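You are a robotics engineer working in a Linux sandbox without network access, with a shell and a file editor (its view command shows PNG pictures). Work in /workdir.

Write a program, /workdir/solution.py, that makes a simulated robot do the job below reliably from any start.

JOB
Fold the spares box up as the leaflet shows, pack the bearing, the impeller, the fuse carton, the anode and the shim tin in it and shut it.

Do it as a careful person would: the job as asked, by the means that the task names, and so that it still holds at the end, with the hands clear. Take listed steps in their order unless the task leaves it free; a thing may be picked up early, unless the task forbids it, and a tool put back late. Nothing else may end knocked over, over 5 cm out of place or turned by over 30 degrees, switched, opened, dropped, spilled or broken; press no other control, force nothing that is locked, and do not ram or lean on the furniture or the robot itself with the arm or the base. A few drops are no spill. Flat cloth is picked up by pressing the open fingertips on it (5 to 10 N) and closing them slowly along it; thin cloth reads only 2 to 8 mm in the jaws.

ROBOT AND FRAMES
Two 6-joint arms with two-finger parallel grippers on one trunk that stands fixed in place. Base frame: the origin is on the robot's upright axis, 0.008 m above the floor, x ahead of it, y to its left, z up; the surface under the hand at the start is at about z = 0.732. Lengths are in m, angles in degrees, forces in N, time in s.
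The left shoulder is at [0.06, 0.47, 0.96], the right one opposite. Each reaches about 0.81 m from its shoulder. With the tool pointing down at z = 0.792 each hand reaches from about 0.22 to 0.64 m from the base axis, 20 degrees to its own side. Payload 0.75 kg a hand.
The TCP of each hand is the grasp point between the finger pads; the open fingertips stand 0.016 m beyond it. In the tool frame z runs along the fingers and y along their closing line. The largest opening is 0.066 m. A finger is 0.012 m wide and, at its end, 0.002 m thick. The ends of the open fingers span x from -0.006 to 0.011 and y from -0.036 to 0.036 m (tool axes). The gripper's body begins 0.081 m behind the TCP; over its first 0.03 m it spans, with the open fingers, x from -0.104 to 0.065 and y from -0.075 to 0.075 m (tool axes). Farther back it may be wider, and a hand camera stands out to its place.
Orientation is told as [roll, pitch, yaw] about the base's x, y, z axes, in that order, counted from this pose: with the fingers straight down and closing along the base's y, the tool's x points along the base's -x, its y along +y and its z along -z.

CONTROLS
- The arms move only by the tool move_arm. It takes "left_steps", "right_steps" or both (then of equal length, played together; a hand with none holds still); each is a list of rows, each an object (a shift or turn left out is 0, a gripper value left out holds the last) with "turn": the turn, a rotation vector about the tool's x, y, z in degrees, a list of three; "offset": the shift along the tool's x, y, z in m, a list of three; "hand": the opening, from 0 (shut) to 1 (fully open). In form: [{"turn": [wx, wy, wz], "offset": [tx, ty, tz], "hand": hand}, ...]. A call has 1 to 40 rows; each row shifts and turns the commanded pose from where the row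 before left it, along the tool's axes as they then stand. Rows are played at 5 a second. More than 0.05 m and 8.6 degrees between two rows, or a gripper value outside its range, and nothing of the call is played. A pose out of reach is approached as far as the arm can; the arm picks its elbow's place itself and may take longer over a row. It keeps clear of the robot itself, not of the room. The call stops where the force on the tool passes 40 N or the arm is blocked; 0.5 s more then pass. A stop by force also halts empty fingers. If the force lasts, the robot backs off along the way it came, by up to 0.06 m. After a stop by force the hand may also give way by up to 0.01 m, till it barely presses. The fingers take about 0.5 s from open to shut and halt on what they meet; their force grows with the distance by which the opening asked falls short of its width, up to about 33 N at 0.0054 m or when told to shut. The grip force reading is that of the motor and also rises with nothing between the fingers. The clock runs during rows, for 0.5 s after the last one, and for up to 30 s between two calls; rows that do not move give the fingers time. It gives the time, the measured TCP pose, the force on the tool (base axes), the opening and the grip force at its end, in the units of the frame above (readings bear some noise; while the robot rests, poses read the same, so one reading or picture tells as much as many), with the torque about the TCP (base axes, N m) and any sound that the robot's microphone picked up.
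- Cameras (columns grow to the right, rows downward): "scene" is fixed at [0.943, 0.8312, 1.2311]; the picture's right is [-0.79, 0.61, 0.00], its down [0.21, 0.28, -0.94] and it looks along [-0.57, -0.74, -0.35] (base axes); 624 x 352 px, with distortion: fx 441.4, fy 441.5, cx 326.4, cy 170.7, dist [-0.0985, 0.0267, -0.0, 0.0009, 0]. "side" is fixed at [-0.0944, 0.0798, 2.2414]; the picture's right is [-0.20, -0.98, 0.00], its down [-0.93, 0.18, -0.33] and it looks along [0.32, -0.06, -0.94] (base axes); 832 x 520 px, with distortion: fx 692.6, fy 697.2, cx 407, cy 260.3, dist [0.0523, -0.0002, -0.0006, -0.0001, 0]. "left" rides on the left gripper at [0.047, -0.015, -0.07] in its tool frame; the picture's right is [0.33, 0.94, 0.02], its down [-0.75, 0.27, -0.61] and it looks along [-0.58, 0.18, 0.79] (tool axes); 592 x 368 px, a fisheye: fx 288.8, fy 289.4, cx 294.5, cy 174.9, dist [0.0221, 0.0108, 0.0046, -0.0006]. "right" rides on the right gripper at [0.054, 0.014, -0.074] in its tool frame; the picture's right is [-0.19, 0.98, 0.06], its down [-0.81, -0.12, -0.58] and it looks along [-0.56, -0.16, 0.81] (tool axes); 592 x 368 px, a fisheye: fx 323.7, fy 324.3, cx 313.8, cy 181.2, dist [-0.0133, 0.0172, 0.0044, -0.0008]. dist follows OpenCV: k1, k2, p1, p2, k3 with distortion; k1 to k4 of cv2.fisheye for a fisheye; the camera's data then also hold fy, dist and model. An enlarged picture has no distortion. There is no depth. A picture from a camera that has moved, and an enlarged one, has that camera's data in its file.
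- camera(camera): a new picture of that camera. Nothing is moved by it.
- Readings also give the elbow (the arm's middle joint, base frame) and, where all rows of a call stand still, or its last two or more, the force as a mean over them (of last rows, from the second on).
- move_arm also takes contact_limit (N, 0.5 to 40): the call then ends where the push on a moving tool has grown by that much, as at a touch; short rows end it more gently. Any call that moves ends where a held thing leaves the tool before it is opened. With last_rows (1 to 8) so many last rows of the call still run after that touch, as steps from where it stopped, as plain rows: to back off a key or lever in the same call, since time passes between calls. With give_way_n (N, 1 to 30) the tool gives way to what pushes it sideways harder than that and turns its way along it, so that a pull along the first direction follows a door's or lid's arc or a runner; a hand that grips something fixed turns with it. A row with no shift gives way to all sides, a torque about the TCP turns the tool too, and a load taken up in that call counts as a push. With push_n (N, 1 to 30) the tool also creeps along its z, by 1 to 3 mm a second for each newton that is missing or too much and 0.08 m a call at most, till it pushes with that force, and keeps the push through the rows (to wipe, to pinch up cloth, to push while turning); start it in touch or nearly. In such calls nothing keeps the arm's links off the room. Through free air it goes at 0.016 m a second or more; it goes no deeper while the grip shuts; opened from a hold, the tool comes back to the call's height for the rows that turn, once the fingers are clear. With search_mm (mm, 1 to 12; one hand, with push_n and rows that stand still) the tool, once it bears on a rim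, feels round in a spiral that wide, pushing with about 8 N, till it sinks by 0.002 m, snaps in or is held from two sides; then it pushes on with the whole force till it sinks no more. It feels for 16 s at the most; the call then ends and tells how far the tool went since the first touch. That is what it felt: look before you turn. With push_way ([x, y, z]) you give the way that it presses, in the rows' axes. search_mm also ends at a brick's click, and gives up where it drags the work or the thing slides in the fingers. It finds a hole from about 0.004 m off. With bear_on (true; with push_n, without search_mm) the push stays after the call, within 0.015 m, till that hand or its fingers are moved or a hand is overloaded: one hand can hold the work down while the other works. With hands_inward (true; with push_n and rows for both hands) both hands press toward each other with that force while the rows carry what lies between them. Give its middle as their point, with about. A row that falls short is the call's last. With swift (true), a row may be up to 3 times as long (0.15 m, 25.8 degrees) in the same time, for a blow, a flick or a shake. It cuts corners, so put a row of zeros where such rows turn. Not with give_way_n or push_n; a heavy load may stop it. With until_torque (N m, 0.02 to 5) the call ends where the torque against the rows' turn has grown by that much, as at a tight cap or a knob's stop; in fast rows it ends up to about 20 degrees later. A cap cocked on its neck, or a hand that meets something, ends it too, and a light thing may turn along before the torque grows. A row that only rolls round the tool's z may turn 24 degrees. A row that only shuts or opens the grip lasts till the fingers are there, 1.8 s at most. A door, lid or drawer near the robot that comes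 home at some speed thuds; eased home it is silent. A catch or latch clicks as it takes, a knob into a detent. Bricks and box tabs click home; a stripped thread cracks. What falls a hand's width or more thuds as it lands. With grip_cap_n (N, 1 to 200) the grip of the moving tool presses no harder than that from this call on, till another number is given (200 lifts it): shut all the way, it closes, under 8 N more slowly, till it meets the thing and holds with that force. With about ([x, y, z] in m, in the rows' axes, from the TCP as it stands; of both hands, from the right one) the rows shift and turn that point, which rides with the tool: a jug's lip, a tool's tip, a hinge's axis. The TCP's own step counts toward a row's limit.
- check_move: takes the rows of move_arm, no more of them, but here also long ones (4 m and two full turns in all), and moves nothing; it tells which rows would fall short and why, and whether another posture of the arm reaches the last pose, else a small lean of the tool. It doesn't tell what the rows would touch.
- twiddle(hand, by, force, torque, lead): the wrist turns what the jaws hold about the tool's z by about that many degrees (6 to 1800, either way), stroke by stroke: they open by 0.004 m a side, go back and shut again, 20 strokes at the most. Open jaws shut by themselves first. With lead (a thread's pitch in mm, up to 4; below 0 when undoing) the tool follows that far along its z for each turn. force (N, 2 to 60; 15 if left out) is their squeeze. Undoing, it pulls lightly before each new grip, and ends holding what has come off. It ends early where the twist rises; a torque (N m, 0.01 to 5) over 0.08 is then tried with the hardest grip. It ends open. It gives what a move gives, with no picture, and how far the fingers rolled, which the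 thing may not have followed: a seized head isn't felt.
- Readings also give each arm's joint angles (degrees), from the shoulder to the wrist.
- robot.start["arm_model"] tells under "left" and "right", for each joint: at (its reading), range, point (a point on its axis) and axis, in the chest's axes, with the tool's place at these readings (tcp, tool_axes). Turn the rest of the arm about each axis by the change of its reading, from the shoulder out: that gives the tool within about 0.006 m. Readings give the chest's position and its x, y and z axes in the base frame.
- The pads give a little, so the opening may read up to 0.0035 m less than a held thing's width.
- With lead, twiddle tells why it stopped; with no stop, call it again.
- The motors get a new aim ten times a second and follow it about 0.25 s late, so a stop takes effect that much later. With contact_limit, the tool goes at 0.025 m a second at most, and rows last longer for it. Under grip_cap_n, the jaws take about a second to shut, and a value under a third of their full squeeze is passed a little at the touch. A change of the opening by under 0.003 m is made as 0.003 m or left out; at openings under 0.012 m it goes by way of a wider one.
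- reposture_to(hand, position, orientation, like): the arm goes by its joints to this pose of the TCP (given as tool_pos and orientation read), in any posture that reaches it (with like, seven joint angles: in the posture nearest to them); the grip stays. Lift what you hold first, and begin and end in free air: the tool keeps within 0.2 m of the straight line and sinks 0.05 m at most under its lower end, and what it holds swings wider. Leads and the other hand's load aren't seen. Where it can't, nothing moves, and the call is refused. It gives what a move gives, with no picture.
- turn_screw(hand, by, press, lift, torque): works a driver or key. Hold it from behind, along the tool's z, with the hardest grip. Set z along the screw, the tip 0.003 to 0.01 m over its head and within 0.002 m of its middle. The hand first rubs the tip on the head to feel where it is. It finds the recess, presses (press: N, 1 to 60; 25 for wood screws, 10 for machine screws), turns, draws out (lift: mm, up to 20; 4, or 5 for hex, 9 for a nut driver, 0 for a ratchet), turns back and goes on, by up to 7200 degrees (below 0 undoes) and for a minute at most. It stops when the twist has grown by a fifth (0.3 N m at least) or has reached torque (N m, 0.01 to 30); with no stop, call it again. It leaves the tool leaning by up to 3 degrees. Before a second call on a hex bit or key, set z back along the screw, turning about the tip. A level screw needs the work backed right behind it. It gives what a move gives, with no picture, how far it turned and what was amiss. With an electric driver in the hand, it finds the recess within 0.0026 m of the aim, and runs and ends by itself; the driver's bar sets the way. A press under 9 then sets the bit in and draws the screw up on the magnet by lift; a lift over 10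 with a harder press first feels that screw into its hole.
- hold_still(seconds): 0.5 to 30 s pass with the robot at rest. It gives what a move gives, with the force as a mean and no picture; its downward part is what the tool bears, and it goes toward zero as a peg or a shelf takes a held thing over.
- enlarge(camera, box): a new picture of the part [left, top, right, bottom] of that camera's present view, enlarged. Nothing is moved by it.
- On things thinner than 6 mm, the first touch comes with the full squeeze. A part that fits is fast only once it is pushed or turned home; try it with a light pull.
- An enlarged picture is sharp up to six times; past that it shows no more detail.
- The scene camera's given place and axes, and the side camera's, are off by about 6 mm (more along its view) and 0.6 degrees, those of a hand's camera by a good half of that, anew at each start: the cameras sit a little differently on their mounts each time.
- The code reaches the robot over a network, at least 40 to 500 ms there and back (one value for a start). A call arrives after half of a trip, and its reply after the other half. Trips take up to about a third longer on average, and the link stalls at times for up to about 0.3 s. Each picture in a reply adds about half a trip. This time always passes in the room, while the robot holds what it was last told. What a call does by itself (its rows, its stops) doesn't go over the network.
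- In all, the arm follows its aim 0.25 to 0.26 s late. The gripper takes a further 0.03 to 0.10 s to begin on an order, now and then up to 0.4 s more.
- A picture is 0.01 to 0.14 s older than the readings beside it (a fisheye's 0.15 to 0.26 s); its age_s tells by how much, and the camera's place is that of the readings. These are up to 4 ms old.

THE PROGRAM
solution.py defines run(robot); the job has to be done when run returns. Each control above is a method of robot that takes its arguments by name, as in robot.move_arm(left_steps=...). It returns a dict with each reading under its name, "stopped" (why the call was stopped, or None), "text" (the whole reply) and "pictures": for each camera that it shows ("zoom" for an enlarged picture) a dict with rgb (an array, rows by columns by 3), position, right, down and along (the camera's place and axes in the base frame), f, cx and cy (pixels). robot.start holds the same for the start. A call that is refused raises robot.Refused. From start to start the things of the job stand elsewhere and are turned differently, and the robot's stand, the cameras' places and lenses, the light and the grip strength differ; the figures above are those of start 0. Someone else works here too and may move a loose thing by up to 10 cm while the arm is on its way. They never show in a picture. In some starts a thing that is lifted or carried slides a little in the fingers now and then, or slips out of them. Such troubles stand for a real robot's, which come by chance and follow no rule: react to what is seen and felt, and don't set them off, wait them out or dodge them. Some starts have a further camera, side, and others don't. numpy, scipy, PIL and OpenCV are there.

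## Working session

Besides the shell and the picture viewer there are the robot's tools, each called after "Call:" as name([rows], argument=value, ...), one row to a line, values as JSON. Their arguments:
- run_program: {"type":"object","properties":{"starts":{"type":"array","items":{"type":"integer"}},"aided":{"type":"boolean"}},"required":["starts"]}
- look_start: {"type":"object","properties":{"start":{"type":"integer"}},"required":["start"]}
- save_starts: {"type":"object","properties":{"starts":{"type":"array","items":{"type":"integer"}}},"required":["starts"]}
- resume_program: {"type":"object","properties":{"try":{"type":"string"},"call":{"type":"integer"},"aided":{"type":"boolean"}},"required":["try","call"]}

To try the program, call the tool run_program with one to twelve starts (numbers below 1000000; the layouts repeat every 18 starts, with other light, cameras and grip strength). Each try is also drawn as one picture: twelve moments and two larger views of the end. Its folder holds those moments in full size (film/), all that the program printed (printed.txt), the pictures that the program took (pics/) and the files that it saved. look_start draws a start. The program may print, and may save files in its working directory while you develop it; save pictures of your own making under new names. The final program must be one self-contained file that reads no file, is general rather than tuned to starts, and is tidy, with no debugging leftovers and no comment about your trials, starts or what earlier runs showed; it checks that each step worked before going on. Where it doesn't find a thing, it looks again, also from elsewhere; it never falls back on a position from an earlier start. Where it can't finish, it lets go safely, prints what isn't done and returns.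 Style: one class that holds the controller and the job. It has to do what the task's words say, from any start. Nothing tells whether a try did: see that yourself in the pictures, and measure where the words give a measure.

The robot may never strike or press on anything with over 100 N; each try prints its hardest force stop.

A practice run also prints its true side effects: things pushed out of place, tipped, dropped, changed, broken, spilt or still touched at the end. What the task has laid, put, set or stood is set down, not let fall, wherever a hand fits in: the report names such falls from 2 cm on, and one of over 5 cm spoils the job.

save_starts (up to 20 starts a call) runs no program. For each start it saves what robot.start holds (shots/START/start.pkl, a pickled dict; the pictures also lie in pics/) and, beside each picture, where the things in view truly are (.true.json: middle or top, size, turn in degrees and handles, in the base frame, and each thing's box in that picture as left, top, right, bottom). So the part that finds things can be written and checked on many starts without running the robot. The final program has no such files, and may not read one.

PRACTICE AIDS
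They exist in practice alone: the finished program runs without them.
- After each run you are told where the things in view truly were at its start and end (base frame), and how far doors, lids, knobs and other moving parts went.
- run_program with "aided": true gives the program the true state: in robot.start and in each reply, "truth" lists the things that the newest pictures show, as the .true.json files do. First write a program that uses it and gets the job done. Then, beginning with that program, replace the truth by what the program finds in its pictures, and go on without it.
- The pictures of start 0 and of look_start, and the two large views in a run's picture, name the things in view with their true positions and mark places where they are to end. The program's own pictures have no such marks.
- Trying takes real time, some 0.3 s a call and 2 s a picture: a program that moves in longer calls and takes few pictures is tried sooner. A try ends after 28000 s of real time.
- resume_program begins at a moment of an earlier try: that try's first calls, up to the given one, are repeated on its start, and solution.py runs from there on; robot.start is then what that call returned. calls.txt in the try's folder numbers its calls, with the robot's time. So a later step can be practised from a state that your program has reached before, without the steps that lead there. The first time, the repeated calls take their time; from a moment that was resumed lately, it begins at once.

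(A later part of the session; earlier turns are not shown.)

```bash
cd /workdir; cat src/e_job.py
```

```text
    # ------------------------------------------------------------ placing the box

    def spare_gaps(self, boxes):
        """Distance of each spare's middle from the footprint of the box at these places."""
        outline = np.vstack(prisms(np.eye(4), self.angles))[:, :2]
        middles = apply(inv(boxes), [place[:3, 3] for place in self.spares.values()])
        return beyond(middles[..., :2], outline.min(0) + 15, outline.max(0) - 15) - 15

    def off_leaflet(self, boxes):
        """These places of the box, drawn back by as much as it would touch the leaflet."""
        x, y, z = np.moveaxis(apply(inv(self.leaflet) @ boxes, stretches(np.eye(4), self.angles)[::5, 0]), -1, 0)
        into = (x + 7 - z * sin(LEAFLET_LEAN) / cos(LEAFLET_LEAN)) * (np.abs(y) < LEAFLET_SIZE[0] / 2 + 12)
        return self.leaflet @ at(-into.max(-1).clip(0)) @ inv(self.leaflet) @ boxes

    def route(self, move):
        """Stages of a move of the box that pass the leaflet."""
        stages = np.array([from_vector(share * to_vector(move)) for share in np.linspace(.1, 1, 10)])
        return inv(self.box) @ self.off_leaflet(self.box @ stages)

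    def place_costs(self, boxes, strokes, gap):
        """How badly the strokes and the box itself lack room with the box at each place."""
        costs = .2 * norm(to_vector(inv(self.box) @ boxes))
        for *choices, opening in strokes:
            merit = np.max([self.merits(hand, paths[:, np.unique(np.linspace(1, paths.shape[1] - 1, 7).astype(int))],
                                        boxes, opening).max(-1) for hand, paths in choices], 0)
            costs += np.maximum(10 - merit, 0) ** 2 + 4 * np.maximum(-merit, 0) ** 2
        points = apply(boxes, stretches(np.eye(4), self.angles)[::7, 0])
        margin = np.minimum(beyond(points, PLATE[0] + (0, 0, 765), PLATE[1]), points[..., 0] - 105)
        costs += 3 * np.maximum(8 - margin.min(-1), 0) ** 2
        costs += .2 * (np.maximum(gap - self.spare_gaps(boxes), 0) ** 2).sum(-1)
        corners = apply(inv(self.leaflet) @ boxes, PIECES[0][1])
        return costs + np.maximum(self.table[0, 0] + 15 - corners[..., 0].min(-1), 0) ** 2

    def make_room(self, strokes, gap=35):
        """Shift the box to where the strokes can be made, `gap` from the spares, unless it is there already.

        Each stroke is given as its choices (hand, variants), followed by the opening of the jaws.
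        """
        random, flat = np.random.default_rng(0), self.angles["far side"] < 50
        for _ in range(3):
            boxes = self.box[None]
            costs = self.place_costs(boxes, strokes, gap)
            worthwhile = .8 * costs[0] - 80
            for spread in (1.2, .8, .6, .4, .25, .15, .1) if worthwhile > 0 else ():
                x, y, angle = random.normal(0, spread * np.array([[35], [70], [0 if flat else 14]]), (3, 90))
                more = self.off_leaflet(at(x, y) @ random.choice(boxes[costs.argsort()[:5]], 90) @ rz(angle))
                boxes, costs = np.r_[boxes, more], np.r_[costs, self.place_costs(more, strokes, gap)]
            if costs.min() > worthwhile:
                return
            (self.drag if flat else self.carry)(inv(self.box) @ boxes[costs.argmin()])

    def drag(self, move):
        """Slide the flat blank under two fingertips, set ahead of its middle so that it does not turn."""
        self.let_go()
        way = unit(move[:3, 3])
        paths = at(*45 * way) @ holding((0,), (55,), (0, -15, 15, -30, 30), (-90, 90))
        hand, path = self.choose_hand(np.concatenate([paths, at(*9 * way) @ move @ paths[:, -1:]], 1))
        self.hold(hand, path[None, :-1], 10)
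        self.go(hand, at(*9 * way) @ self.route(move) @ self.aimed(hand), step=6)
        self.box = self.box @ move
        self.rise(hand, 75)
        self.look(hand)

    def carry(self, move):
        """Lift the box a little by its front wall, or by a side before that is made, and set it down elsewhere."""
        self.let_go()
        if self.angles["inner wall"] > 80:
            hand, on, lift = RIGHT, self.take_wall(move), at(z=12)
        else:
            paths = side_grip((20, -20, 35, -35), (45, 0), [g for g in SIDES if self.angles[SIDES[g] + " side"] > 50])
            hand, path = self.choose_hand(np.concatenate([paths, move @ paths[:, -1:]], 1))
            on, lift = path[2], at(z=7)
            self.travel(hand, path[0])
            self.go(hand, path[1:3])
            self.take_sheet(hand)
        self.park(OTHER[hand])
        self.go(hand, [lift @ on, *(lift @ self.route(move) @ on), move @ on], step=8)
        self.box = self.box @ move
        self.grip(hand, 50)
        self.rise(hand, 75)
        self.look(hand)

    def hold(self, hand, paths, force=22):
        """Pin the box down with both open fingertips, unless that hand is doing so."""
        if self.trim[hand] and hand not in self.adrift:
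            return
        self.rise(hand, 75)
        path = self.choose(hand, paths)
        self.travel(hand, path[0])
        self.go(hand, path[1:], step=20)
        landed = self.reached(hand)
        self.press(hand, force)
        self.box = self.box @ at(*.8 * (self.reached(hand) - landed)[:2, 3])

    def take_wall(self, move=np.eye(4)):
        """The right hand grips the finished front wall so that it can make that move with it."""
        above, on, _ = self.choose(RIGHT, np.concatenate([wall_grip(), move @ wall_grip()[:, 1:]], 1), 30)
        self.travel(RIGHT, above, 30)
        self.go(RIGHT, on, step=15)
        require(5 < self.grip(RIGHT, 0) < 14, "the front wall is not in the jaws")
        return on

    def take_sheet(self, hand=LEFT):
        require(.8 < self.grip(hand, 0) < 6, "the card is not in the jaws")

    def feel_height(self, hand, path, expected):
        """Come down by the first three poses till the fingertips touch; gives the others, shifted by what was felt."""
        self.go(hand, path[1:3], step=15)
        self.press(hand, 7)
        self.set_press(hand, 0)
        return at(z=np.clip(self.reached(hand)[2, 3] - expected, -5, 5)) @ path[3:]

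    # ------------------------------------------------------------ folding

    def load_offset(self, hand, panel, force):
        """How far toward a panel's edge, from the middle between the fingertips, the hand bears on what is under it."""
        along = (self.box @ CREASE[panel])[:3, 1]
        return -1000 * along @ self.reply[hand + "_wrist_torque"] / force

    def prise(self, *panels):
        """Lift a flat panel, with those that follow it, far enough that the edge stays off the top."""
        panel = panels[0]
        for offset in (-5, 15, -5, 15, 30, -20):
            if sum(self.angles[each] for each in panels) > 8:
                return
            self.let_go()
            hand, path = self.choose_hand(straddle(panel))
            poses, openings = straddle_stroke(panel, path[0], -3.8)
            self.travel(hand, poses[0])
            self.go(hand, poses[1:3], step=15)
            self.press(hand, 26)
            for roll in np.arange(-3.1, 2, .7):
                if self.load_offset(hand, panel, 26) < offset:
                    break
                poses, openings = straddle_stroke(panel, path[0], roll)
                self.go(hand, poses[2])
            self.go(hand, poses[3], openings[3], grip_cap_n=12)
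            if self.grip(hand, openings[3], 12) > 56:
                self.go(hand, poses[4:-5], openings[4:-5])
            self.set_press(hand, 4)
            self.grip(hand, self.opening(hand) + 6, 12)
            if np.allclose(self.aimed(hand), poses[-6], atol=.1):
                self.go(hand, poses[-5:], openings[-5:])
            self.rise(hand, 75, JAWS)
            self.look(hand, **dict.fromkeys(panels, 14 / len(panels)))
        require(sum(self.angles[each] for each in panels) > 8, f"the {panel} does not come off the top")

    def fold_side(self, g):
        side, ends = SIDES[g] + " side", {RIGHT: -1, LEFT: 1}
        if self.angles[side] > 68:
            return
        pins = {hand: holding((-15 * g, 12 - 13 * g), (55 * end,), (30 * end, 40 * end), (-90, 90))
                for hand, end in ends.items()}
        self.make_room([(*[(hand, straddle(side)) for hand in HANDS], JAWS), *[(each, JAWS) for each in pins.items()],
                        (*[(hand, side_sweep(g, end)) for hand, end in ends.items()], JAWS)])
        self.prise(side)
        sweeps = {hand: side_sweep(g, end, self.angles[side]) for hand, end in ends.items()}
        hand = max(ends, key=lambda each: self.merits(each, sweeps[each], self.box).max())
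        self.hold(OTHER[hand], pins[OTHER[hand]])
        path = self.choose(hand, sweeps[hand])
        self.travel(hand, path[0])
        path = self.feel_height(hand, path, 0)
        self.go(hand, path[:-6], step=8, grip_cap_n=200)
        with suppress(RuntimeError):  # the ears may stop the last of the stroke
            self.go(hand, path[-6:-4], step=5)
            self.call("hold_still", seconds=1)
        self.go(hand, path[-4:])
        self.let_go()
        self.look(hand, **{side: 75, SIDES[g] + " front ear": -8, SIDES[g] + " back ear": -8})
        require(self.angles[side] > 66, f"the {side} has not stayed up")

    def fold_ear(self, g, end):
        hand = LEFT if end > 0 else RIGHT
        side, ear = SIDES[g] + " side", SIDES[g] + (" back ear" if end > 0 else " front ear")
        self.hold(OTHER[hand], PINS[OTHER[hand]])
        if self.angles[ear] < 55:
            path = self.choose(hand, ear_sweep(g, end, self.angles[ear]))
            self.travel(hand, path[0])
            self.go(hand, path[1:])
            self.angles[ear] = 65
        path, openings = self.choose(hand, ear_pinch(g, end, self.angles[side]), 45), EAR_PINCH[:, 3]
        self.travel(hand, path[0], openings[0])
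        self.go(hand, path[1:], openings[1:], step=15, grip_cap_n=200)
        doubled = 4.5 < self.grip(hand, 0) < 11
        self.grip(hand, 14)
        self.go(hand, [*path[-2:1:-1], at(0, -20 * end) @ path[0]], [*openings[-2:1:-1], openings[0]], step=15)
        self.look(hand, **{ear: 92, side: self.angles[side]})
        require(doubled, f"the {ear} was not pressed flat")

    def fold_front_ear(self, g):
        strokes = [stroke(each, -1) for each in SIDES for stroke in (ear_sweep, ear_pinch)]
        self.make_room([((RIGHT, stroke), 55) for stroke in (*strokes, straddle("wall top"), wall_lift(), roll_over())]
                       + [((LEFT, PINS[LEFT]), JAWS), ((LEFT, side_grip()), 30)])
        self.fold_ear(g, -1)

    def raise_front_wall(self):
        self.prise("wall top", "inner wall")
        self.hold(LEFT, PINS[LEFT])
        path = self.choose(RIGHT, wall_lift(), 40)
        self.travel(RIGHT, path[0], 40)
        self.go(RIGHT, self.feel_height(RIGHT, path, 0), step=9, grip_cap_n=200)
        self.let_go()
        self.look(RIGHT, **{"front wall": 45, "wall top": 15})
        require(self.angles["front wall"] > 28, "the front wall has not stayed up")

    def roll_front_wall(self):
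        path = self.choose(LEFT, side_grip())
        self.travel(LEFT, path[0])
        self.go(LEFT, path[1:])
        self.take_sheet()
        self.press(LEFT, 9)
        path, openings = self.choose(RIGHT, roll_over()), ROLL_OVER[:, 6] - ROLL_OVER[:, 7]
        self.travel(RIGHT, path[0])
        for rows, force in ((slice(1, 6), 200), (slice(6, 10), 12), (slice(10, 16), 200)):
            self.go(RIGHT, path[rows], openings[rows], step=6, grip_cap_n=force)
        latched = any(self.latch_tabs(path[16:], openings[16:]) for _ in range(3))
        self.go(RIGHT, path[14], JAWS, grip_cap_n=200)
        self.let_go()
        require(latched, "the inner wall has not stayed down")
        self.angles.update(FRONT_FOLDED)
        self.look(RIGHT)

    def latch_tabs(self, path, openings):
        """Pinch the double wall, then rock it in a light grip so that the tabs drop; tells whether it stays shut."""
        for rows in (slice(0, 2), slice(2, 3), slice(3, None)):
            self.go(RIGHT, path[rows], openings[rows], step=6, grip_cap_n=200)
        self.grip(RIGHT, 0)
        self.grip(RIGHT, 0, 7)
        self.go(RIGHT, at(0, -78, 10) @ rx([-7, 5, -7, 0]) @ at(0, 78, -14) @ path[-1])
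        self.grip(RIGHT, 30)
        return 6 < self.grip(RIGHT, 0, 5) < 13

    def seat_tabs(self):
        self.let_go()
        self.hold(RIGHT, at(z=49) @ holding((0,), (-77,), (0, -12), (-90, 90)), 28)
        height = self.reached(RIGHT)[2, 3]
        self.rise(RIGHT, 90)
        self.look(RIGHT)
        require(43 < height < 55, "the front wall was not pressed home")

    def fold_back_ear(self, g):
        lid = lid_frame(36, 2)
        self.make_room([((LEFT, stroke), 45) for each in SIDES for stroke in
                        (ear_sweep(each, 1), ear_pinch(each, 1), wing_lift(each, lid), wing_pinch(each, lid))]
                       + [((RIGHT, wall_grip()), 30), ((RIGHT, BACK_PIN), JAWS), ((LEFT, lid_lift()), 30)])
        self.fold_ear(g, 1)

    def raise_back_wall(self):
        self.let_go()
        path = self.choose(LEFT, lid_lift(), 30)
        self.travel(LEFT, path[0])
        on = self.take_wall(tipped(20))
        self.go(RIGHT, tipped(20) @ on)
        try:
            self.go(LEFT, path[1:3], step=20)
            self.take_sheet()
            self.go(RIGHT, tipped(8) @ on)
            self.go(LEFT, path[3])
        finally:
            self.go(RIGHT, on)
        self.grip(RIGHT, 30)
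        self.hold(RIGHT, holding((0,), (35,), (-25, -35), (-90, -70)), 25)
        self.go(LEFT, path[4:-1], step=20)
        self.grip(LEFT, 40)
        self.go(LEFT, path[-1], step=20)
        self.rise(RIGHT, 75)
        self.look(LEFT, **{"back wall": 36, "lid": 2})
        require(self.angles["back wall"] > 20, "the back wall has not stayed up")

    def open_lid(self):
        return lid_frame(self.angles["back wall"], self.angles["lid"])

    def look_at_lid(self, **expected):
        self.look(LEFT, **expected, **{name: self.angles[name] for name in ("back wall", "lid")})

    def fold_wing(self, g):
        wing = SIDES[g] + " wing"
        if self.angles[wing] < 25:
            self.hold(RIGHT, BACK_PIN, 27)
            path = self.choose(LEFT, wing_lift(g, self.open_lid(), self.angles[wing]), 20)
            self.travel(LEFT, path[0], 45)
            self.go(LEFT, path[1], step=20)
            self.take_sheet()
            self.go(LEFT, path[2:-1])
            self.grip(LEFT, 22)
            self.go(LEFT, path[-1], step=20)
            self.look_at_lid(**{wing: 40})
        self.hold(RIGHT, BACK_PIN, 27)
        path, openings = self.choose(LEFT, wing_pinch(g, self.open_lid()), 30), WING_PINCH[:, 3]
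        self.travel(LEFT, path[0], openings[0])
        self.go(LEFT, path[1], step=20)
        self.go(LEFT, path[2:], openings[2:], step=6, grip_cap_n=200)
        self.grip(LEFT, 0)
        self.grip(LEFT, 16)
        self.go(LEFT, path[-2:3:-1], openings[-2:3:-1] + 10)
        self.go(LEFT, path[0] @ inv(path[1]) @ path[4], step=20)
        self.look_at_lid(**{wing: 90})
        require(self.angles[wing] > 81, f"the {wing} has not stayed in")

    def fold_flap(self):
        self.hold(RIGHT, BACK_PIN, 27)
        path = self.choose(LEFT, flap_fold(self.angles["back wall"], self.angles["lid"], self.angles["flap"]), 20)
        self.travel(LEFT, path[0], 45)
        self.go(LEFT, path[1], step=20)
        self.take_sheet()
        self.go(LEFT, path[2:-1])
        self.grip(LEFT, 26)
        self.go(LEFT, path[-1], step=20)
        self.rise(RIGHT, 75)
        self.look_at_lid(flap=53)
        require(self.angles["flap"] > 38, "the flap has not stayed in")

    # ------------------------------------------------------------ packing and shutting

    def plan_packing(self, name, place):
        """The hand, its opening, the grasp and the pose in the box that leave the most room."""
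        length, width, _ = SPARES[name]
        free = [slot for slot in SLOTS
                if all(norm((self.box @ slot - other)[:2, 3]) > 45 for other in self.spares.values())] or [SLOTS[-1]]
        headings = range(0, 360, 30 if length == width else 90)
        above, plans = at(z=np.array([8, 60])), []
        for hand, pitch, span in product(HANDS, PITCHES, {width, length}):
            choices = [(heading, roll) for roll in (0, 10, -10, 20, -20) for heading in headings
                       if length == width or bool(heading % 180) == (span == length)]
            starts = np.array([inv(self.box) @ place @ grasp(heading, pitch, roll) for heading, roll in choices])
            rooms = self.merits(hand, above @ starts[:, None], self.box, min(span + 22, JAWS), off_box=True)
            rooms = np.minimum(rooms, 16) - [.6 * abs(roll) for _, roll in choices]
            ends = np.array([slot @ grasp(heading, pitch) for slot in free for heading in range(0, 360, 15)])
            fits = self.merits(hand, above @ ends[:, None], self.box, span + 6, off_box=True)
            fits = np.minimum(fits, 8) + .02 * fits - 5 * (norm(ends[:, :2, 3]) < 20)
            merit = rooms.max() + 1.5 * fits.max() - abs(pitch) / 8 - 15 * (span > width)
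            plans.append((merit, hand, span, starts[rooms.argmax()], ends[fits.argmax()]))
        return max(plans, key=lambda plan: plan[0])[1:]

    def pack(self, name):
        if name == "bearing":
            self.make_room([((LEFT, lid_push()), 30), ((RIGHT, flap_tuck()[0]), 45), ((RIGHT, wall_grip()), 30)], gap=75)
        place = self.spares.pop(name)
        hand = self.plan_packing(name, place)[0]
        self.park(OTHER[hand])
        place = self.sight(hand, name, place)
        hand, span, start, end = self.plan_packing(name, place)
        self.travel(hand, at(z=50) @ start, min(span + 22, JAWS))
        self.spares[name] = place
        self.go(hand, start, step=15)
        require(self.grip(hand, 0, SPARES[name][2]) > 12, f"the {name} is not in the jaws")
        self.go(hand, at(z=32) @ start)
        self.travel(hand, at(z=70) @ end, None)
        self.go(hand, [at(z=10) @ end, at(z=-2) @ end])
        self.grip(hand, self.opening(hand) + 8)
        self.go(hand, at(z=65) @ end, step=20)
        self.spares[name] = at(*(self.box @ end @ at(z=7))[:2, 3], self.box[2, 3])
        self.look(hand)

    def shut(self):
        push, back = self.choose(LEFT, lid_push(), 30), self.choose(RIGHT, BACKSTOP)
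        self.travel(RIGHT, back[0])
        self.go(RIGHT, back[1])
        self.travel(LEFT, at(0, 60, 10) @ push[0], 0)
        self.go(LEFT, push, np.interp(LID_PUSH[:, 0], [30, 70], [0, JAWS]), grip_cap_n=200)
        self.go(RIGHT, back[0], step=20)
        self.busy = LEFT
        self.look(RIGHT, **{"flap": self.angles["flap"], "lid": 57, "back wall": 90})
        tuck, openings = flap_tuck()
        tuck = self.choose(RIGHT, tuck, 45)
        self.travel(RIGHT, tuck[0], openings[0])
        self.go(RIGHT, tuck[1:], openings[1:], step=5, grip_cap_n=200)
        self.go(LEFT, at(0, 20, 50) @ self.aimed(LEFT))
        self.busy = None
        self.rise(RIGHT, 110)
        self.look(RIGHT, **{"lid": 92, "back wall": 88, "flap": 87})
        require(self.angles["back wall"] + self.angles["lid"] > 176, "the lid has not stayed shut")

    # ------------------------------------------------------------ the job

    def let_go(self):
        """Open both hands and take them out of the box."""
        self.busy = None
        for hand in HANDS:
            self.set_press(hand, 0)
            if self.opening(hand) < 22 or self.reply[hand + "_grip_force"] > 2:
                self.grip(hand, self.opening(hand) + 24)
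            self.rise(hand, 75)

    def steps(self):
        def both(task, step):
            return [(task.format(name), step, g) for g, name in SIDES.items()]

        return [("find the blank", self.survey),
                *both("fold up the {} side", self.fold_side), *both("fold in the {} front ear", self.fold_front_ear),
                ("raise the front wall", self.raise_front_wall), ("roll the front wall over", self.roll_front_wall),
                ("seat the tabs", self.seat_tabs), *both("fold in the {} back ear", self.fold_back_ear),
                ("raise the back wall", self.raise_back_wall), *both("fold in the {} wing", self.fold_wing),
                ("fold in the flap", self.fold_flap), *[("pack the " + name, self.pack, name) for name in SPARES],
                ("shut the lid", self.shut)]
```

```bash
cd /workdir; cat src/c_see.py src/d_look.py; cat dev/wrap.py; cat dev/full.py build.py dev/plan.py dev/fake.py dev/ed.py dev/lg
```

```text
    # ------------------------------------------------------------ seeing

    def snap(self, hand):
        """A picture of the hand's camera, with what is needed to place it."""
        picture = dict(self.call("camera", camera=hand)["pictures"][hand])
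        u, _, v = np.linalg.svd(np.column_stack([picture["right"], picture["down"], picture["along"]]))
        given = at(*1000 * np.array(picture["position"]))
        given[:3, :3] = u @ v
        self.seats[hand] = inv(self.read_pose(hand)) @ given
        picture.update(hand=hand, q=joints(hand, self.read_pose(hand)), opening=self.opening(hand), seat=self.seats[hand])
        return picture

    def camera(self, picture):
        hand = picture["hand"]
        return self.stand[hand] @ forward(hand, picture["q"] + self.zero[hand]) @ picture["seat"] @ self.mount[hand]

    def fingers(self, picture):
        """Mask of the hand's own fingers."""
        mask = np.zeros(picture["rgb"].shape[:2], "u1")
        for g in SIDES:
            corners = (FINGER_HULL + [0, picture["opening"] / 2, 0]) * [1, g, 1]
            corners = np.linspace(corners[:, None], corners[None], 5).reshape(-1, 3)
            pixels = project(picture, apply(inv(picture["seat"] @ self.mount[picture["hand"]]), corners))
            cv2.fillConvexPoly(mask, cv2.convexHull(pixels.round().astype("i4")), 1)
        return grow(mask, 7)

    @staticmethod
    def tints(picture):
        """Smoothed picture, its redness (against green) and its warmth (red against blue)."""
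        smooth = cv2.GaussianBlur(picture["rgb"].astype("f4"), (0, 0), .8) + 4
        return smooth, np.log(smooth[..., 0] / smooth[..., 1]), np.log(smooth[..., 0] / smooth[..., 2])

    def learn_colours(self, picture):
        """How the top and the card look to this camera: the two tints that fill the work area."""
        smooth, redness, warmth = self.tints(picture)
        rows, columns = np.nonzero(~self.fingers(picture) & (smooth.max(2) > 50))
        x, y, _ = on_plane(self.camera(picture), rays(picture, np.c_[columns, rows]), self.box[2, 3]).T
        near = (x > 200) & (x < 480) & (np.abs(y) < 400)
        rows, columns = rows[near], columns[near]
        red = redness[rows, columns]
        top, card = np.percentile(red, [10, 90])
        for _ in range(5):
            is_card = red > (top + card) / 2
            top, card = np.median(red[~is_card]), np.median(red[is_card])
        self.colours[picture["hand"]] = top, card, np.median(warmth[rows, columns][is_card])

    def label(self, picture):
        """Add masks of card and top to a picture, and the rays to the edges between them."""
        smooth, redness, warmth = self.tints(picture)
        top_red, card_red, card_warmth = self.colours[picture["hand"]]
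        share, clear = (redness - top_red) / (card_red - top_red), ~self.fingers(picture)
        card = grow(shrink(clear & (share > .6) & (warmth > .6 * card_warmth) & (smooth[..., 0] > 42), 3), 3)
        top = clear & (share < .3) & (smooth[..., 1] > 30)
        rows, columns = np.nonzero(card & ~shrink(card, 3) & grow(shrink(top, 3), 11) & shrink(clear, 9))
        keep = slice(None, None, 1 + len(rows) // 450)
        rows, columns = rows[keep], columns[keep]
        signal = smooth[..., 0] - .7 * np.exp(top_red) * smooth[..., 1]
        across = unit(np.stack([cv2.Sobel(signal, -1, i, 1 - i, ksize=5)[rows, columns] for i in (1, 0)], -1))
        samples = np.c_[columns, rows][:, None] + np.arange(-3, 3.01, .25)[:, None] * across[:, None]
        profile = map_coordinates(signal, [samples[..., 1], samples[..., 0]], mode="nearest")
        steepest = samples[np.arange(len(samples)), np.gradient(profile, axis=1).argmax(1)]
        edges = rays(picture, steepest)
        picture.update(card=card, top=top, clear=clear, edges=edges, outward=unit(rays(picture, steepest - across) - edges))
        return picture

    def from_above(self, picture, image, points):
        """Values of an image at points (rows, columns, 3) of the base frame; 0 outside it."""
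        pixels = project(picture, apply(inv(self.camera(picture)), points)).astype("f4")
        return cv2.remap(image.astype("f4"), pixels[..., 0], pixels[..., 1], cv2.INTER_LINEAR)

    def search(self, evidence, template, angles, cell):
        """Where a template, drawn for each angle, best matches a map of the top."""
        xs, ys = np.arange(-200, 1000, cell), np.arange(-800, 800, cell)
        seen = evidence(np.stack(np.broadcast_arrays(xs, ys[:, None], self.box[2, 3]), -1)).astype("f4")
        half = 390 // cell
        offsets = cell * np.arange(-half, half + 1)
        drawn = template(np.stack(np.broadcast_arrays(offsets, offsets[:, None], 0), -1)).astype("f4")
        matches = []
        for angle in angles:
            turned = cv2.warpAffine(drawn, cv2.getRotationMatrix2D((half, half), -angle, 1), drawn.shape)
            score = cv2.matchTemplate(seen, turned, cv2.TM_CCORR) / np.abs(drawn).sum()
            row, column = np.unravel_index(score.argmax(), score.shape)
            matches.append((score.max(), at(xs[column + half], ys[row + half], self.box[2, 3]) @ rz(angle)))
        return max(matches, key=lambda match: match[0])

    def search_blank(self, pictures):
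        def evidence(points):
            return np.clip(sum(self.from_above(p, p["card"] * 1. - p["top"], points) for p in pictures), -1, 1)

        def template(points):
            distance = box_distance(points, {})
            return 2. * (distance < 0) - (distance < 40)

        return self.search(evidence, template, range(-60, 61, 3), 5)[1]

    def locate_camera(self, picture, blank):
        """Fit the camera's pose over the flat blank; tells whether the outline matched."""
        guess, spread = inv(blank) @ self.camera(picture), np.array([20, 20, 20, 4, 4, 4])
        x, slopes, misses = fit_outline([picture], lambda v: ([inv(guess @ from_vector(v))], {}), spread)
        doubt = 2 * inv(slopes.T @ slopes + np.diag(.1 / spread ** 2)) + np.diag([.4, .4, .4, .15, .15, .15]) ** 2
        picture.update(over_blank=guess @ from_vector(x), weight=np.linalg.cholesky(inv(doubt)).T)
        return len(misses) > 80 and np.mean(np.abs(misses) < 1) > .8

    def fingertips(self, pictures):
        """Rays to the corners of the open fingertips, which stay dark in all pictures of one camera."""
        first = pictures[0]
        light = np.percentile([picture["rgb"].max(2) for picture in pictures], 70, axis=0)
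        corners = []
        for g in SIDES:
            tip, inner = project(first, apply(inv(first["seat"]), np.array([TIP_CORNER, (12, 38, 5)]) * [1, g, 1]))
            left, top = tip.round().astype(int) - 35
            patch = light[top:top + 70, left:left + 70]
            dark = np.argwhere(patch < np.mean(np.percentile(patch, [2, 70])))[:, ::-1] + [left, top]
            corners.append(dark[np.argsort(dark @ (inner - tip))[:14]].mean(0))
        return rays(first, corners)

    def calibrate(self, pictures, tips=()):
        """Joint offsets, the places of the arms and their cameras, and that of the blank, from located pictures of it."""
        spread = np.array([1, .5, .5, 3, 2, 2, 4, 4, 4, .45, .45, .45, 3, 3, 2, .4, .4, .1])
        height = self.box[2, 3]

        def misses(x):
            self.box = at(*x[:3]) @ rz(x[3])
            parts = [[(x[2] - height) / 10], x[4:]]
            for hand, v in zip(HANDS, x[4:].reshape(2, -1) * spread):
                self.zero[hand], self.mount[hand] = v[:6], from_vector(v[6:12])
                self.stand[hand] = at(*SHOULDER[hand]) @ from_vector(v[12:]) @ inv(at(*SHOULDER[hand]))
            parts += [p["weight"] @ to_vector(inv(self.box @ p["over_blank"]) @ self.camera(p)) for p in pictures]
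            for hand, sights in zip(HANDS, tips):
                corners = apply(inv(self.seats[hand] @ self.mount[hand]), TIP_CORNER * np.array([(1, g, 1) for g in SIDES]))
                parts.append((corners - sights * norm(corners)[:, None]).ravel() / .8)
            return np.concatenate(parts)

        fit = least_squares(misses, np.r_[self.box[:3, 3], yaw(self.box), np.zeros(36)], loss="soft_l1", f_scale=2,
                            x_scale=np.r_[5, 5, 5, np.ones(37)], max_nfev=30, ftol=1e-4)
        return np.median(np.abs(misses(fit.x)[37:]))

    def calibration_poses(self, hand, taken, count):
        """Views of the blank whose postures differ most from each other and from those taken."""
        random = np.random.default_rng(0)
        n = 3000
        turned = tool(0, 0, 0, random.uniform(-35, 25, n), random.uniform(-15, 50, n) * (1 if hand == LEFT else -1),
                      random.uniform(-180, 180, n))
        poses = at(random.uniform(-150, 150, n), random.uniform(-220, 280, n), random.uniform(50, 130, n)) @ turned
        corners = np.vstack(prisms(np.eye(4), {}))
        corners = corners[(np.abs(corners[:, 0]) > 125) | (corners[:, 1] < -184) | (corners[:, 1] > 300)]
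        corners = corners[apply(self.box, corners)[:, 0] > PLATE[1, 0] + 20]
        columns, rows = np.moveaxis(project(taken[0], apply(inv(poses @ taken[0]["seat"]), corners)), -1, 0)
        in_view = map_coordinates(taken[0]["clear"] * 1., [rows, columns], order=0)
        both_sides = np.minimum(in_view @ (corners[:, 0] > 0), in_view @ (corners[:, 0] < 0))
        q = self.postures(hand, self.box @ poses)
        good = (self.room(hand, q, alone=False) > 30) & ((self.box @ poses @ taken[0]["seat"])[:, 0, 3] > 220)
        shown = in_view.sum(1) + 2 * np.minimum(both_sides, 8)
        good &= shown >= np.percentile(shown[good], 70)
        poses, q = poses[good], q[good] * [2.5, 2, 1.5, 1, 1, .6]
        known, picks = [p["q"] * [2.5, 2, 1.5, 1, 1, .6] for p in taken], []
        for _ in range(min(count, len(q))):
            picks.append(norm(q[:, None] - np.array(known)).min(1).argmax())
            known.append(q[picks[-1]])
        return poses[sorted(picks, key=lambda i: q[i, 5])]

    def find_leaflet(self, pictures):
        """The leaflet's foot: the front edge of the strip of the top that paper hides from every view."""
        def evidence(points):
            papers = []
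            for p in pictures:
                blue = self.tints(p)[0][..., 2]
                papers.append(p["clear"] & ~p["top"] & ~p["card"] & (blue > 1.2 * np.median(blue[p["top"]])))
            hidden = sum(self.from_above(p, paper, points) for p, paper in zip(pictures, papers))
            bare = sum(self.from_above(p, shrink(p["top"], 3), points) for p in pictures)
            return (hidden - 3 * bare) / (hidden + 3 * bare + .5)

        def template(points):
            depth, along = points[..., 0], np.abs(points[..., 1]) - LEAFLET_SIZE[0] / 2
            return np.where((depth > 0) & (along < 0), 1, -1) * (np.abs(depth) < 15) * (along < 40)

        score, foot = self.search(evidence, template, np.arange(-45, 60.), 3)
        return foot if score > .25 else None

    def find_table(self, pictures):
        """Least and greatest x and y, in the leaflet's frame, of the part of the top that has been seen."""
        grid = np.stack(np.broadcast_arrays(np.arange(-500, 200, 5), np.arange(-800, 800, 5)[:, None], 0), -1)
        votes = sum(self.from_above(p, p["top"] * 2. - p["clear"], apply(self.leaflet, grid)) for p in pictures)
        return np.percentile(grid[grow(shrink(votes > 0, 9), 9)][:, :2], [.5, 99.5], axis=0)

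    def find_furniture(self, pictures):
        self.leaflet = self.find_leaflet(pictures)
        require(self.leaflet is not None, "the leaflet is not to be seen")
        self.table = self.find_table(pictures)

    def survey(self):
        """Find the blank and the leaflet, and calibrate both arms on the blank's outline."""
        self.box = at(z=732)
        for hand in HANDS:
            self.anchor(hand, joints(hand, HOME[hand]))
        pictures, located = [], []
        for hand, g in ((LEFT, 1), (RIGHT, -1)):
            own = []
            for x, y, heading in ((420, 330, 0), (400, 110, -10), (260, 80, 0), (280, 330, -25)):
                self.travel(hand, inv(self.box) @ tool(x, g * y, 1000, 0, g * 8, g * heading))
                own.append(self.snap(hand))
            self.learn_colours(own[2])
            blank = self.search_blank([self.label(picture) for picture in own])
            located += [picture for picture in own if self.locate_camera(picture, blank)]
            pictures += own
        if len({picture["hand"] for picture in located}) < 2:
            raise RuntimeError("the blank is not to be seen")
        self.box = blank
        self.calibrate(located)
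        self.find_furniture(pictures)
        for hand in HANDS:
            for pose in self.calibration_poses(hand, [p for p in pictures if p["hand"] == hand], 9):
                self.travel(hand, pose)
                pictures.append(self.label(self.snap(hand)))
                if self.locate_camera(pictures[-1], self.box):
                    located.append(pictures[-1])
            self.park(hand)
            self.calibrate(located)
        located = [picture for picture in pictures if self.locate_camera(picture, self.box)]
        tips = [self.fingertips([picture for picture in pictures if picture["hand"] == hand]) for hand in HANDS]
        require(len(located) > 9 and self.calibrate(located, tips) < 1.5, "the blank's outline does not match")
        self.find_furniture(pictures)
        self.find_spares(pictures)


    def view(self, hand, target, direction, distance):
        """A picture of a point of the box frame, from as near that direction as the arm easily gets."""
        random = np.random.default_rng(0)
        back = unit(unit(np.array(direction, float)) + random.normal(0, .2, (600, 3)))
        cameras = (at(*(target + distance * random.uniform(.9, 1.2, (600, 1)) * back).T)
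                   @ rz(atan2(back[:, 1], back[:, 0])) @ ry(180 + np.degrees(np.arccos(back[:, 2])))
                   @ rz(random.uniform(-180, 180, 600)) @ rx(-10))
        poses = cameras @ inv(self.seats[hand])
        q = self.postures(hand, self.box @ poses)
        margin = np.minimum(self.room(hand, q, alone=False, off_box=True), poses[:, 2, 3] - 25)
        others, sizes = balls(OTHER[hand], self.aim[OTHER[hand]], JAWS)
        sightline = apply(self.box, np.linspace(target, cameras[:, :3, 3], 7, axis=1))
        hidden = (norm(sightline[:, :, None] - others) - sizes).min((1, 2)) < 15
        costs = (3 * np.maximum(25 - margin, 0) + 60 * norm(back - unit(np.array(direction, float))) + 40 * hidden
                 + .1 * norm(q - self.aim[hand]))
        self.travel(hand, poses[costs.argmin()])
        return self.label(self.snap(hand))

    def views_of(self, hand, panel):
        """Two pictures of a panel, from directions that show both its angle and the box's place."""
        frames = panel_frames(self.angles)
        middle = apply(frames[panel], dict(PIECES[::-1])[panel]).mean(0)
        own = 1 if hand == LEFT else -1
        return [self.view(hand, .8 * middle, direction, 220) for direction in ((.25, .35 * own, 1), (-.5, .8 * own, 1))]
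< truncated lines 250-256 >
...ress=True,linewidth=200,precision=1)
TN={'left side':'near side','right side':'far side','left front ear':'near front ear','right front ear':'far front ear','left back ear':'near back ear','right back ear':'far back ear','left lid wing':'near wing','right lid wing':'far wing','lid flap':'flap'}
short=lambda n:''.join(w[0] for w in n.split()) if n not in('far wing','near wing','flap') else {'far wing':'fW','near wing':'nW','flap':'fl'}[n]
class Dev(SparesBox):
    def __init__(s,robot,resume=None):
        super().__init__(robot); s.n=0; s.true={}; s.tt={}; s.cams=robot.start['pictures']
        if resume: s.__dict__.update(pickle.load(open(resume,'rb')))
        s.pics=[]; s.shots=[]; s.t0=time.time(); s.logf=open('log.txt','w'); s.eat(robot.start)
    def log(s,*a): print(*a,file=s.logf,flush=True)
    def eat(s,r):
        s.fresh={}
        for t in r.get('truth') or []:
            s.tt[t['name']]=t
            if 'now' in t: n=t['name'][11:]; s.true[TN.get(n,n)]=s.fresh[TN.get(n,n)]=t['now']
    def err(s):
        t=s.tt.get('spares box')
        if t is None or s.box is None: return ''
        e=apply(inv(s.box),[1000*np.array(t['centre'])])[0]
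        return f"@{e[0]:.0f},{e[1]:.0f},{e[2]:.0f},{t['yaw']-yaw(s.box):.0f}"+(f" tilt{t['tilt']}" if t['tilt'] else '')
    def call(s,name,**kw):
        old=dict(s.true); r=super().call(name,**kw); s.n+=1; s.eat(r)
        if name in('move_arm','reposture_to'):
            h=LEFT if 'left_steps' in kw or kw.get('hand')==LEFT else RIGHT
            fs=[f.name for f in traceback.extract_stack() if f.filename.endswith(('main.py','solution.py')) and f.name not in('call','play','run','attempt','<lambda>','work','go')]
            extra=[l[:150] for l in r['text'].split('\n') if not l.startswith(('left_','right_','left joints','right joints','time_s','chest','head pan','stops so far')) and l.strip() and 'stopped: None' not in l]
            ch=' '.join(f"{short(k)}{v:.0f}" for k,v in s.fresh.items() if abs(v-old.get(k,0))>=1.5)
            s.log(s.n,h[0],'/'.join(fs[-2:]),s.reached(h)[:3,3].round().astype(int),f"w{s.opening(h):.0f} N{r[h+'_grip_force']:.0f} P{-s.deflection(h)[1]/s.give(h):.0f}" if name=='move_arm' else 'w0 N0 P0',ch,s.err(),*extra)
        return r
    def load_offset(s,*a):
        v=super().load_offset(*a); s.log(f'OFF {v:.0f}'); return v
    def snap(s,h):
        p=super().snap(h); p.update(n=s.n,true=dict(s.true),tt=dict(s.tt),box=s.box,angles=dict(s.angles)); s.pics.append(p); return p
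    def true_box(s):
        P=[];W=[]
        for n,p in(('back wall',(0,81.7)),('front wall',(0,-81.8)),('left side',(-96.6,0)),('right side',(96.6,0))):
            t=s.tt.get('spares box '+n)
            if TN.get(n,n) in s.fresh: P.append(p); W.append(t['pivot'][:2])
        t=s.tt['spares box']; P=np.c_[P+[(0,0)],np.zeros(len(P)+1)]; W=1000*np.array(W+[t['centre'][:2]])
        x=least_squares(lambda x:np.r_[(apply(at(x[0],x[1])@rz(x[2]),P)[:,:2]-W).ravel(),x[2]-t['yaw']],[0,0,0]).x
        return at(x[0],x[1],s.box[2,3])@rz(x[2])
    def sync(s):
        if not s.tt: return
        s.call('hold_still',seconds=.5); s.box=getattr(s,'corr',np.eye(4))@s.true_box(); s.angles.update({k:v for k,v in s.true.items() if k in PANELS})
    def old(s,f):
        d=pickle.load(open(f,'rb')); s.box=d['B'].copy(); s.box[:3,3]*=1000; s.adrift=set(); s.n=d['n']; s.cams=d['cams']
        for h in HANDS:
            for k in('zero','aim','sent'): getattr(s,k)[h]=np.degrees(d[k][h])
            s.way[h]=d['way'][h]; s.trim[h]=np.degrees(d['trim'][h][1]); s.backlash[h]=np.zeros(6)
    def zoom(s,p=(0,50,40),half=220,cam='scene'):
        c=s.cams[cam]; P=np.array([c['right'],c['down'],c['along']])@(apply(s.box,[p])[0]-1000*np.array(c['position'])); u,v=c['cx']+c['f']*P[0]/P[2],c['cy']+c['f']*P[1]/P[2]; H,W=c['rgb'].shape[:2]; a=half/P[2]*c['f']
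        s.show(s.call('enlarge',camera=cam,box=[int(max(0,u-a)),int(max(0,v-a*H/W)),int(min(W,u+a)),int(min(H,v+a*H/W))])['pictures']['zoom']['rgb'])
    def show(s,im):
        s.shots.append(cv2.resize(im,(592,368))); sheet(s.shots,'sheet.png')
    def mark(s,name):
        pickle.dump({k:v for k,v in s.__dict__.items() if k not in('robot','pics','logf','pictures','shots')},open(name+'.pkl','wb'))
        if name=='end': pickle.dump([{k:v for k,v in p.items() if k not in('card','top','clear')} for p in s.pics],open('pics.pkl','wb'))
        s.log('MARK',name,s.n,f"t={s.reply['time_s']:.0f} real={time.time()-s.t0:.0f}")
class Aided(Dev):
    """takes the real pictures but uses the truth"""
    def spare(s,n): t=s.tt[n]; return s.corr@at(*1000*np.array(t['centre'][:2]),s.box[2,3]-1.5)@rz(t['yaw'])
    def find_spares(s,pictures):
        s.call('hold_still',seconds=.5); s.corr=s.box@inv(s.true_box())
        for h,g in((LEFT,1),(RIGHT,-1)):
            L=inv(s.box)@s.leaflet
            for x,y,d in((-230,350,.1),(-60,390,-.2),(120,310,-.35)): s.view(h,apply(L,[(x,g*y,0)])[0],L[:3,:3]@(d,.2*g,1),300)
            s.park(h)
        s.spares={n:s.spare(n) for n in SPARES if n in s.tt}
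    def sight(s,h,n,place):
        s.view(h,(inv(s.box)@place)[:3,3],inv(s.box)[:3,:3]@(-.3,0,1),210); return s.spare(n)
    def look(s,h,**exp):
        s.angles.update(exp); s.views_of(h,next(iter(exp),'base')); s.sync()
def drive(s,first=0,last=99,tries=2):
    try:
        for i,(task,step,*args) in list(enumerate(s.steps()))[first:last]:
            for k in range(tries):
                try: step(*args); break
                except RuntimeError as e:
                    s.log('FAIL',i,e); print(i,str(e)[:50]); s.zoom(); s.let_go(); s.look(RIGHT)
            else: return
            s.mark(f's{i}')
    except Exception: s.log(traceback.format_exc()); print(traceback.format_exc()[-200:])
    finally: s.mark('end')
def load(run,k,name):
    """offline: state + pictures"""
    import glob,os
    d=glob.glob(f'/workdir/runs/{run:03d}_start{k}')[0]; s=Dev.__new__(Dev); s.__dict__.update(pickle.load(open(f'{d}/{name}.pkl','rb'))); s.logf=sys.stdout; s.__dict__.setdefault('stand',{h:np.eye(4) for h in HANDS})
    s.pics=pickle.load(open(d+'/pics.pkl','rb')); s.dir=d; return s
def overlay(s,p,box=None,angles=None):
    im=p['rgb'].copy(); view=inv(s.camera(p))@(s.box if box is None else box)
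    for c in prisms(view,s.angles if angles is None else angles):
        c=c[len(c)//2:]; pts=np.linspace(c,np.roll(c,-1,0),8,axis=1).reshape(-1,3); cv2.polylines(im,[(project(p,pts)*8).astype('i4')],True,(0,0,255),1,cv2.LINE_AA,3)
    if 'edges' in p:
        for u,v in project(p,p['edges']).round().astype(int): im[np.clip(v,0,367),np.clip(u,0,591)]=(255,0,0)
    if s.leaflet is not None:
        c=apply(inv(s.camera(p))@s.leaflet@ry(30),[(0,-210,0),(0,210,0),(0,210,300),(0,-210,300)]); pts=np.linspace(c,np.roll(c,-1,0),20,axis=1).reshape(-1,3); cv2.polylines(im,[(project(p,pts)*8).astype('i4')],True,(255,0,255),1,cv2.LINE_AA,3)
    return im
def sheet(ims,name='/tmp/m.png',n=3,scale=1):
    ims=[cv2.resize(i,None,fx=scale,fy=scale,interpolation=cv2.INTER_AREA) for i in ims]; ims+=[ims[0]*0]*(-len(ims)%n)
    Image.fromarray(np.vstack([np.hstack(ims[k:k+n]) for k in range(0,len(ims),n)])).save(name)
SURV={0:60,3:60,8:60,9:60,**{k:61 for k in(1,2,4,5,6,7,10,11,12)}}
def surv(k):
    s=load(SURV[k],k,'s0'); s.all=s.pics; s.pics=[p for p in s.pics if p['n']<=s.n]; return s
def why(s,h,paths,o=JAWS,box=None):
    """per variant: worst pose and limiting term"""
    for v in paths:
        q=s.postures(h,(s.box if box is None else box)@v); g,r=balls(h,q,o); c=apply(s.stand[h],g); cm=balls(h,q-s.zero[h],o)[0]; z=c[...,2]-s.box[2,3]; rd=q-s.zero[h]
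        T={'plate':beyond(cm,*PLATE)-18-r,'turret':np.maximum(norm((cm-SHOULDER[h])[...,:2])-TURRET[0],cm[...,2]-TURRET[1])-r,'top':np.where(np.arange(len(r))<8,999,z)-r,'scene':s.scene_distance(c)-r,'joint':3*np.minimum(rd-JOINT_LOW,JOINT_HIGH-rd),'other':s.gap_to_other(h,g,r)[:,None]-10,'wrap':150-np.abs(np.diff(q,axis=0))}
        T.update({n:np.maximum(norm(c[...,:2]-p[:2,3])-28,z-21)-r for n,p in s.spares.items()})
        print(' '.join(f"{k}{tuple(int(i) for i in np.unravel_index(a.argmin(),a.shape))}={a.min():.0f}" for k,a in T.items() if a.min()<8) or 'ok',end=' | ')
    print()
import sys; sys.path.insert(0,'/workdir/dev')
from wrap import *
def run(robot): drive(Aided(robot))
"""src/*.py -> main.py (and with 'final' -> solution.py)"""
import glob,sys
s=''.join(open(f).read() for f in sorted(glob.glob('/workdir/src/*.py'))).rstrip()+'\n'
open('/workdir/main.py','w').write(s)
if 'final' in sys.argv: open('/workdir/solution.py','w').write(s)
"""planning-only dry run on surveyed layouts: every step succeeds as expected"""
from wrap import *
from fake import Fake
import os
def state(k):
    f=f'/workdir/dev/st{k}.pkl'
    if not os.path.exists(f):
        s=surv(k); P=[s.label(p) for p in s.pics if 'over_blank' in p]; tips=[s.fingertips([p for p in P if p['hand']==h]) for h in HANDS]
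        s.calibrate([p for p in P if s.locate_camera(p,s.box)],tips); s.find_furniture(P); s.corr=s.box@inv(s.true_box()); s.spares={n:Aided.spare(s,n) for n in SPARES if n in s.tt}
        pickle.dump({n:getattr(s,n) for n in'box leaflet table spares zero stand mount seats corr colours'.split()},open(f,'wb'))
    return pickle.load(open(f,'rb'))
class Dry(SparesBox):
    def look(s,h,**e): s.angles.update(e)
    def sight(s,h,n,p): return p
    def opening(s,h): return max(super().opening(h),s.least)
    def deflection(s,h): return np.array([0,-s.trim[h],0,0,0,0])
    def grip(s,h,o,f=200):
        super().grip(h,o,f); return 60 if 50<o<56 else 30 if f in(25,14,5) else 5.5
    def load_offset(s,*a): return -30
    def latch_tabs(s,*a): super().latch_tabs(*a); return True
    def say(s,t): print(t,*s.box[:2,3].round().astype(int),round(yaw(s.box)),f'g{s.spare_gaps(s.box).min():.0f} l{s.scene_distance(np.vstack(prisms(s.box,s.angles))).min():.0f}',end=' ')
    def drag(s,m): super().drag(m); s.say(f'{s.i}>')
    def carry(s,m): super().carry(m); s.say(f'{s.i}>>')
    def choose(s,h,P,o=JAWS):
        p=super().choose(h,P,o); m=s.merits(h,p[None],s.box,o,alone=False)[0]
        if m<2: print(f'[{s.i}{h[0]} {m:.0f}]',end=' ')
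        return p
if __name__=='__main__':
  for k in map(int,sys.argv[2:] or sorted(SURV)):
    s=Dry(Fake(k)); s.least=0; s.__dict__.update(state(k)); t=time.time(); s.say(f'{k}:')
    for h in HANDS: s.anchor(h,joints(h,HOME[h]))
    for s.i,(task,step,*a) in list(enumerate(s.steps()))[1:int(sys.argv[1])]:
        if a and a[0] in SPARES and a[0] not in s.spares: continue
        try: step(*a)
        except RuntimeError as e: print('!!',s.i,str(e)[-14:],end=' '); s.let_go()
    print(f'T{s.robot.t:.0f} cpu{time.time()-t:.0f}',flush=True)
"""kinematic stand-in for the robot (no physics): replays hand pictures rendered from the model"""
import sys,os,pickle; sys.path.insert(0,'/workdir/dev')
from wrap import *
class Fake:
    class Refused(Exception): pass
    def __init__(s,k=9):
        s.start=pickle.load(open(f'/workdir/shots/{k}/start.pkl','rb')); s.start['text']=''; b=SparesBox(s); s.T={h:b.read_pose(h)@inv(TCP_TO_HAND) for h in HANDS}; s.w={h:.066 for h in HANDS}; s.seat={}; s.t=0; s.least=.0055
        for h in HANDS:
            p=s.start['pictures'][h]; C=at(*1000*np.array(p['position'])); C[:3,:3]=np.column_stack([p['right'],p['down'],p['along']]); s.seat[h]=inv(s.T[h])@C
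        s.box=at(381,-103,742.6)@rz(20.6)
    def state(s):
        r={'text':'','stopped':None,'time_s':s.t,'pictures':{}}
        for h in HANDS:
            r.update({h+'_tool_pos':s.T[h][:3,3]/1000,h+'_orientation':Rotation.from_matrix((s.T[h]@ry(180))[:3,:3]).as_euler('xyz',degrees=True),h+'_opening':max(s.w[h],s.least),h+'_grip_force':0,h+'_force':[0,0,0]})
        return r
    def reposture_to(s,hand,position,orientation,like=None):
        a,b,c=orientation; s.T[hand]=at(*1000*np.array(position))@rz(c)@ry(b)@rx(a)@ry(180); return s.state()
    def move_arm(s,left_steps=None,right_steps=None,**kw):
        s.least=.03 if kw.get('grip_cap_n') in(25,14,5) else .0055 if 'grip_cap_n' in kw else s.least
        for h,rows in((LEFT,left_steps),(RIGHT,right_steps)):
            assert rows is None or 1<=len(rows)<=40
            for r in rows or []:
                assert norm(np.array(r['offset']))<.05 and norm(np.array(r['turn']))<8.6
                s.T[h]=s.T[h]@from_vector(np.r_[1000*np.array(r['offset']),r['turn']]); s.w[h]=.066*r.get('hand',s.w[h]/.066); s.t+=.2
        s.t+=.8; return s.state()
    def hold_still(s,seconds): return s.state()
    def enlarge(s,camera,box): return {'text':'','pictures':{'zoom':s.start['pictures'][camera]}}
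    def camera(s,camera):
        p=dict(s.start['pictures'][camera]); C=s.T[camera]@s.seat[camera]; v,u=np.mgrid[:368,:592]
        d=outside(rays(p,np.c_[u.ravel(),v.ravel()]),prisms(inv(C)@s.box,{})).reshape(368,592)*p['f']; a=np.clip(.5-d,0,1)[...,None]
        p.update(rgb=(a*[200,150,100]+(1-a)*[90,120,95]).astype('u1'),position=C[:3,3]/1000,right=C[:3,0],down=C[:3,1],along=C[:3,2]); r=s.state(); r['pictures']={camera:p}; return r
if __name__=='__main__':
    import runpy; os.makedirs('/tmp/dry',exist_ok=True); os.chdir('/tmp/dry'); runpy.run_path('/workdir/solution.py')['run'](Fake())
"""tiny editing helpers"""
import re
def sub(f,a,b):
    f='/workdir/src/'+f+'.py'; s=open(f).read(); assert s.count(a)==1,(s.count(a),a); open(f,'w').write(s.replace(a,b))
def meth(f,name,new):
    """replace a method (or top-level function) by name"""
    f='/workdir/src/'+f+'.py'; s=open(f).read(); m=re.search(r'^( *)def '+name+r'\(.*?(?=^ {0,4}(?:def |@|class |# ---|[A-Z_]+ = )|\Z)' if '    def '+name+'(' in s else r'^()def '+name+r'\(.*?(?=^\S|\Z)',s,re.S|re.M)
    open(f,'w').write(s[:m.start()]+(new.strip('\n')+('\n\n' if m.group(1) else '\n\n\n') if new else '')+s[m.end():])
#!/usr/bin/env python3
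# lg RUN START [from to] [regex]: compact log; box error only when it changes
import sys,re
a=sys.argv; lo,hi=(int(a[3]),int(a[4])) if len(a)>4 else (0,99999); last=None; n=0
for l in open(f'/workdir/runs/{int(a[1]):03d}_start{a[2]}/log.txt'):
    l=re.sub(r'stops so far: \d+, the hardest at \d+ N','',l); l=re.sub(r'stopped in row.*held.*','(lost)',l); l=re.sub(r' \(\w+ hand\): the force on the tool passed its limit at (\d+ N).*',r' \1',l)
    l=re.sub(r'(left|right) joints allow.*?(?=stopped|heard|$)','',l); l=re.sub(r'head pan[^]]*\]','',l); l=re.sub(r' +',' ',l).replace('[ ','[').strip(); m=re.match(r'\d+',l); n=int(m[0]) if m else n
    e=re.search(r' @(\S+)',l); moved=False
    if e:
        v=[float(x) for x in e[1].split(',')]; moved=last is None or max(abs(x-y) for x,y in zip(v,last))>1.5
        if moved: last=v
        else: l=l.replace(e[0],'')
    if re.search(r'(travel|anchor|rise) \[[^]]*\] w\d+ N\S+ P\S+$',l) or not lo<=n<=hi: continue
    if len(a)>5 and not re.search(a[5],l): continue
    print(l[:140])
```

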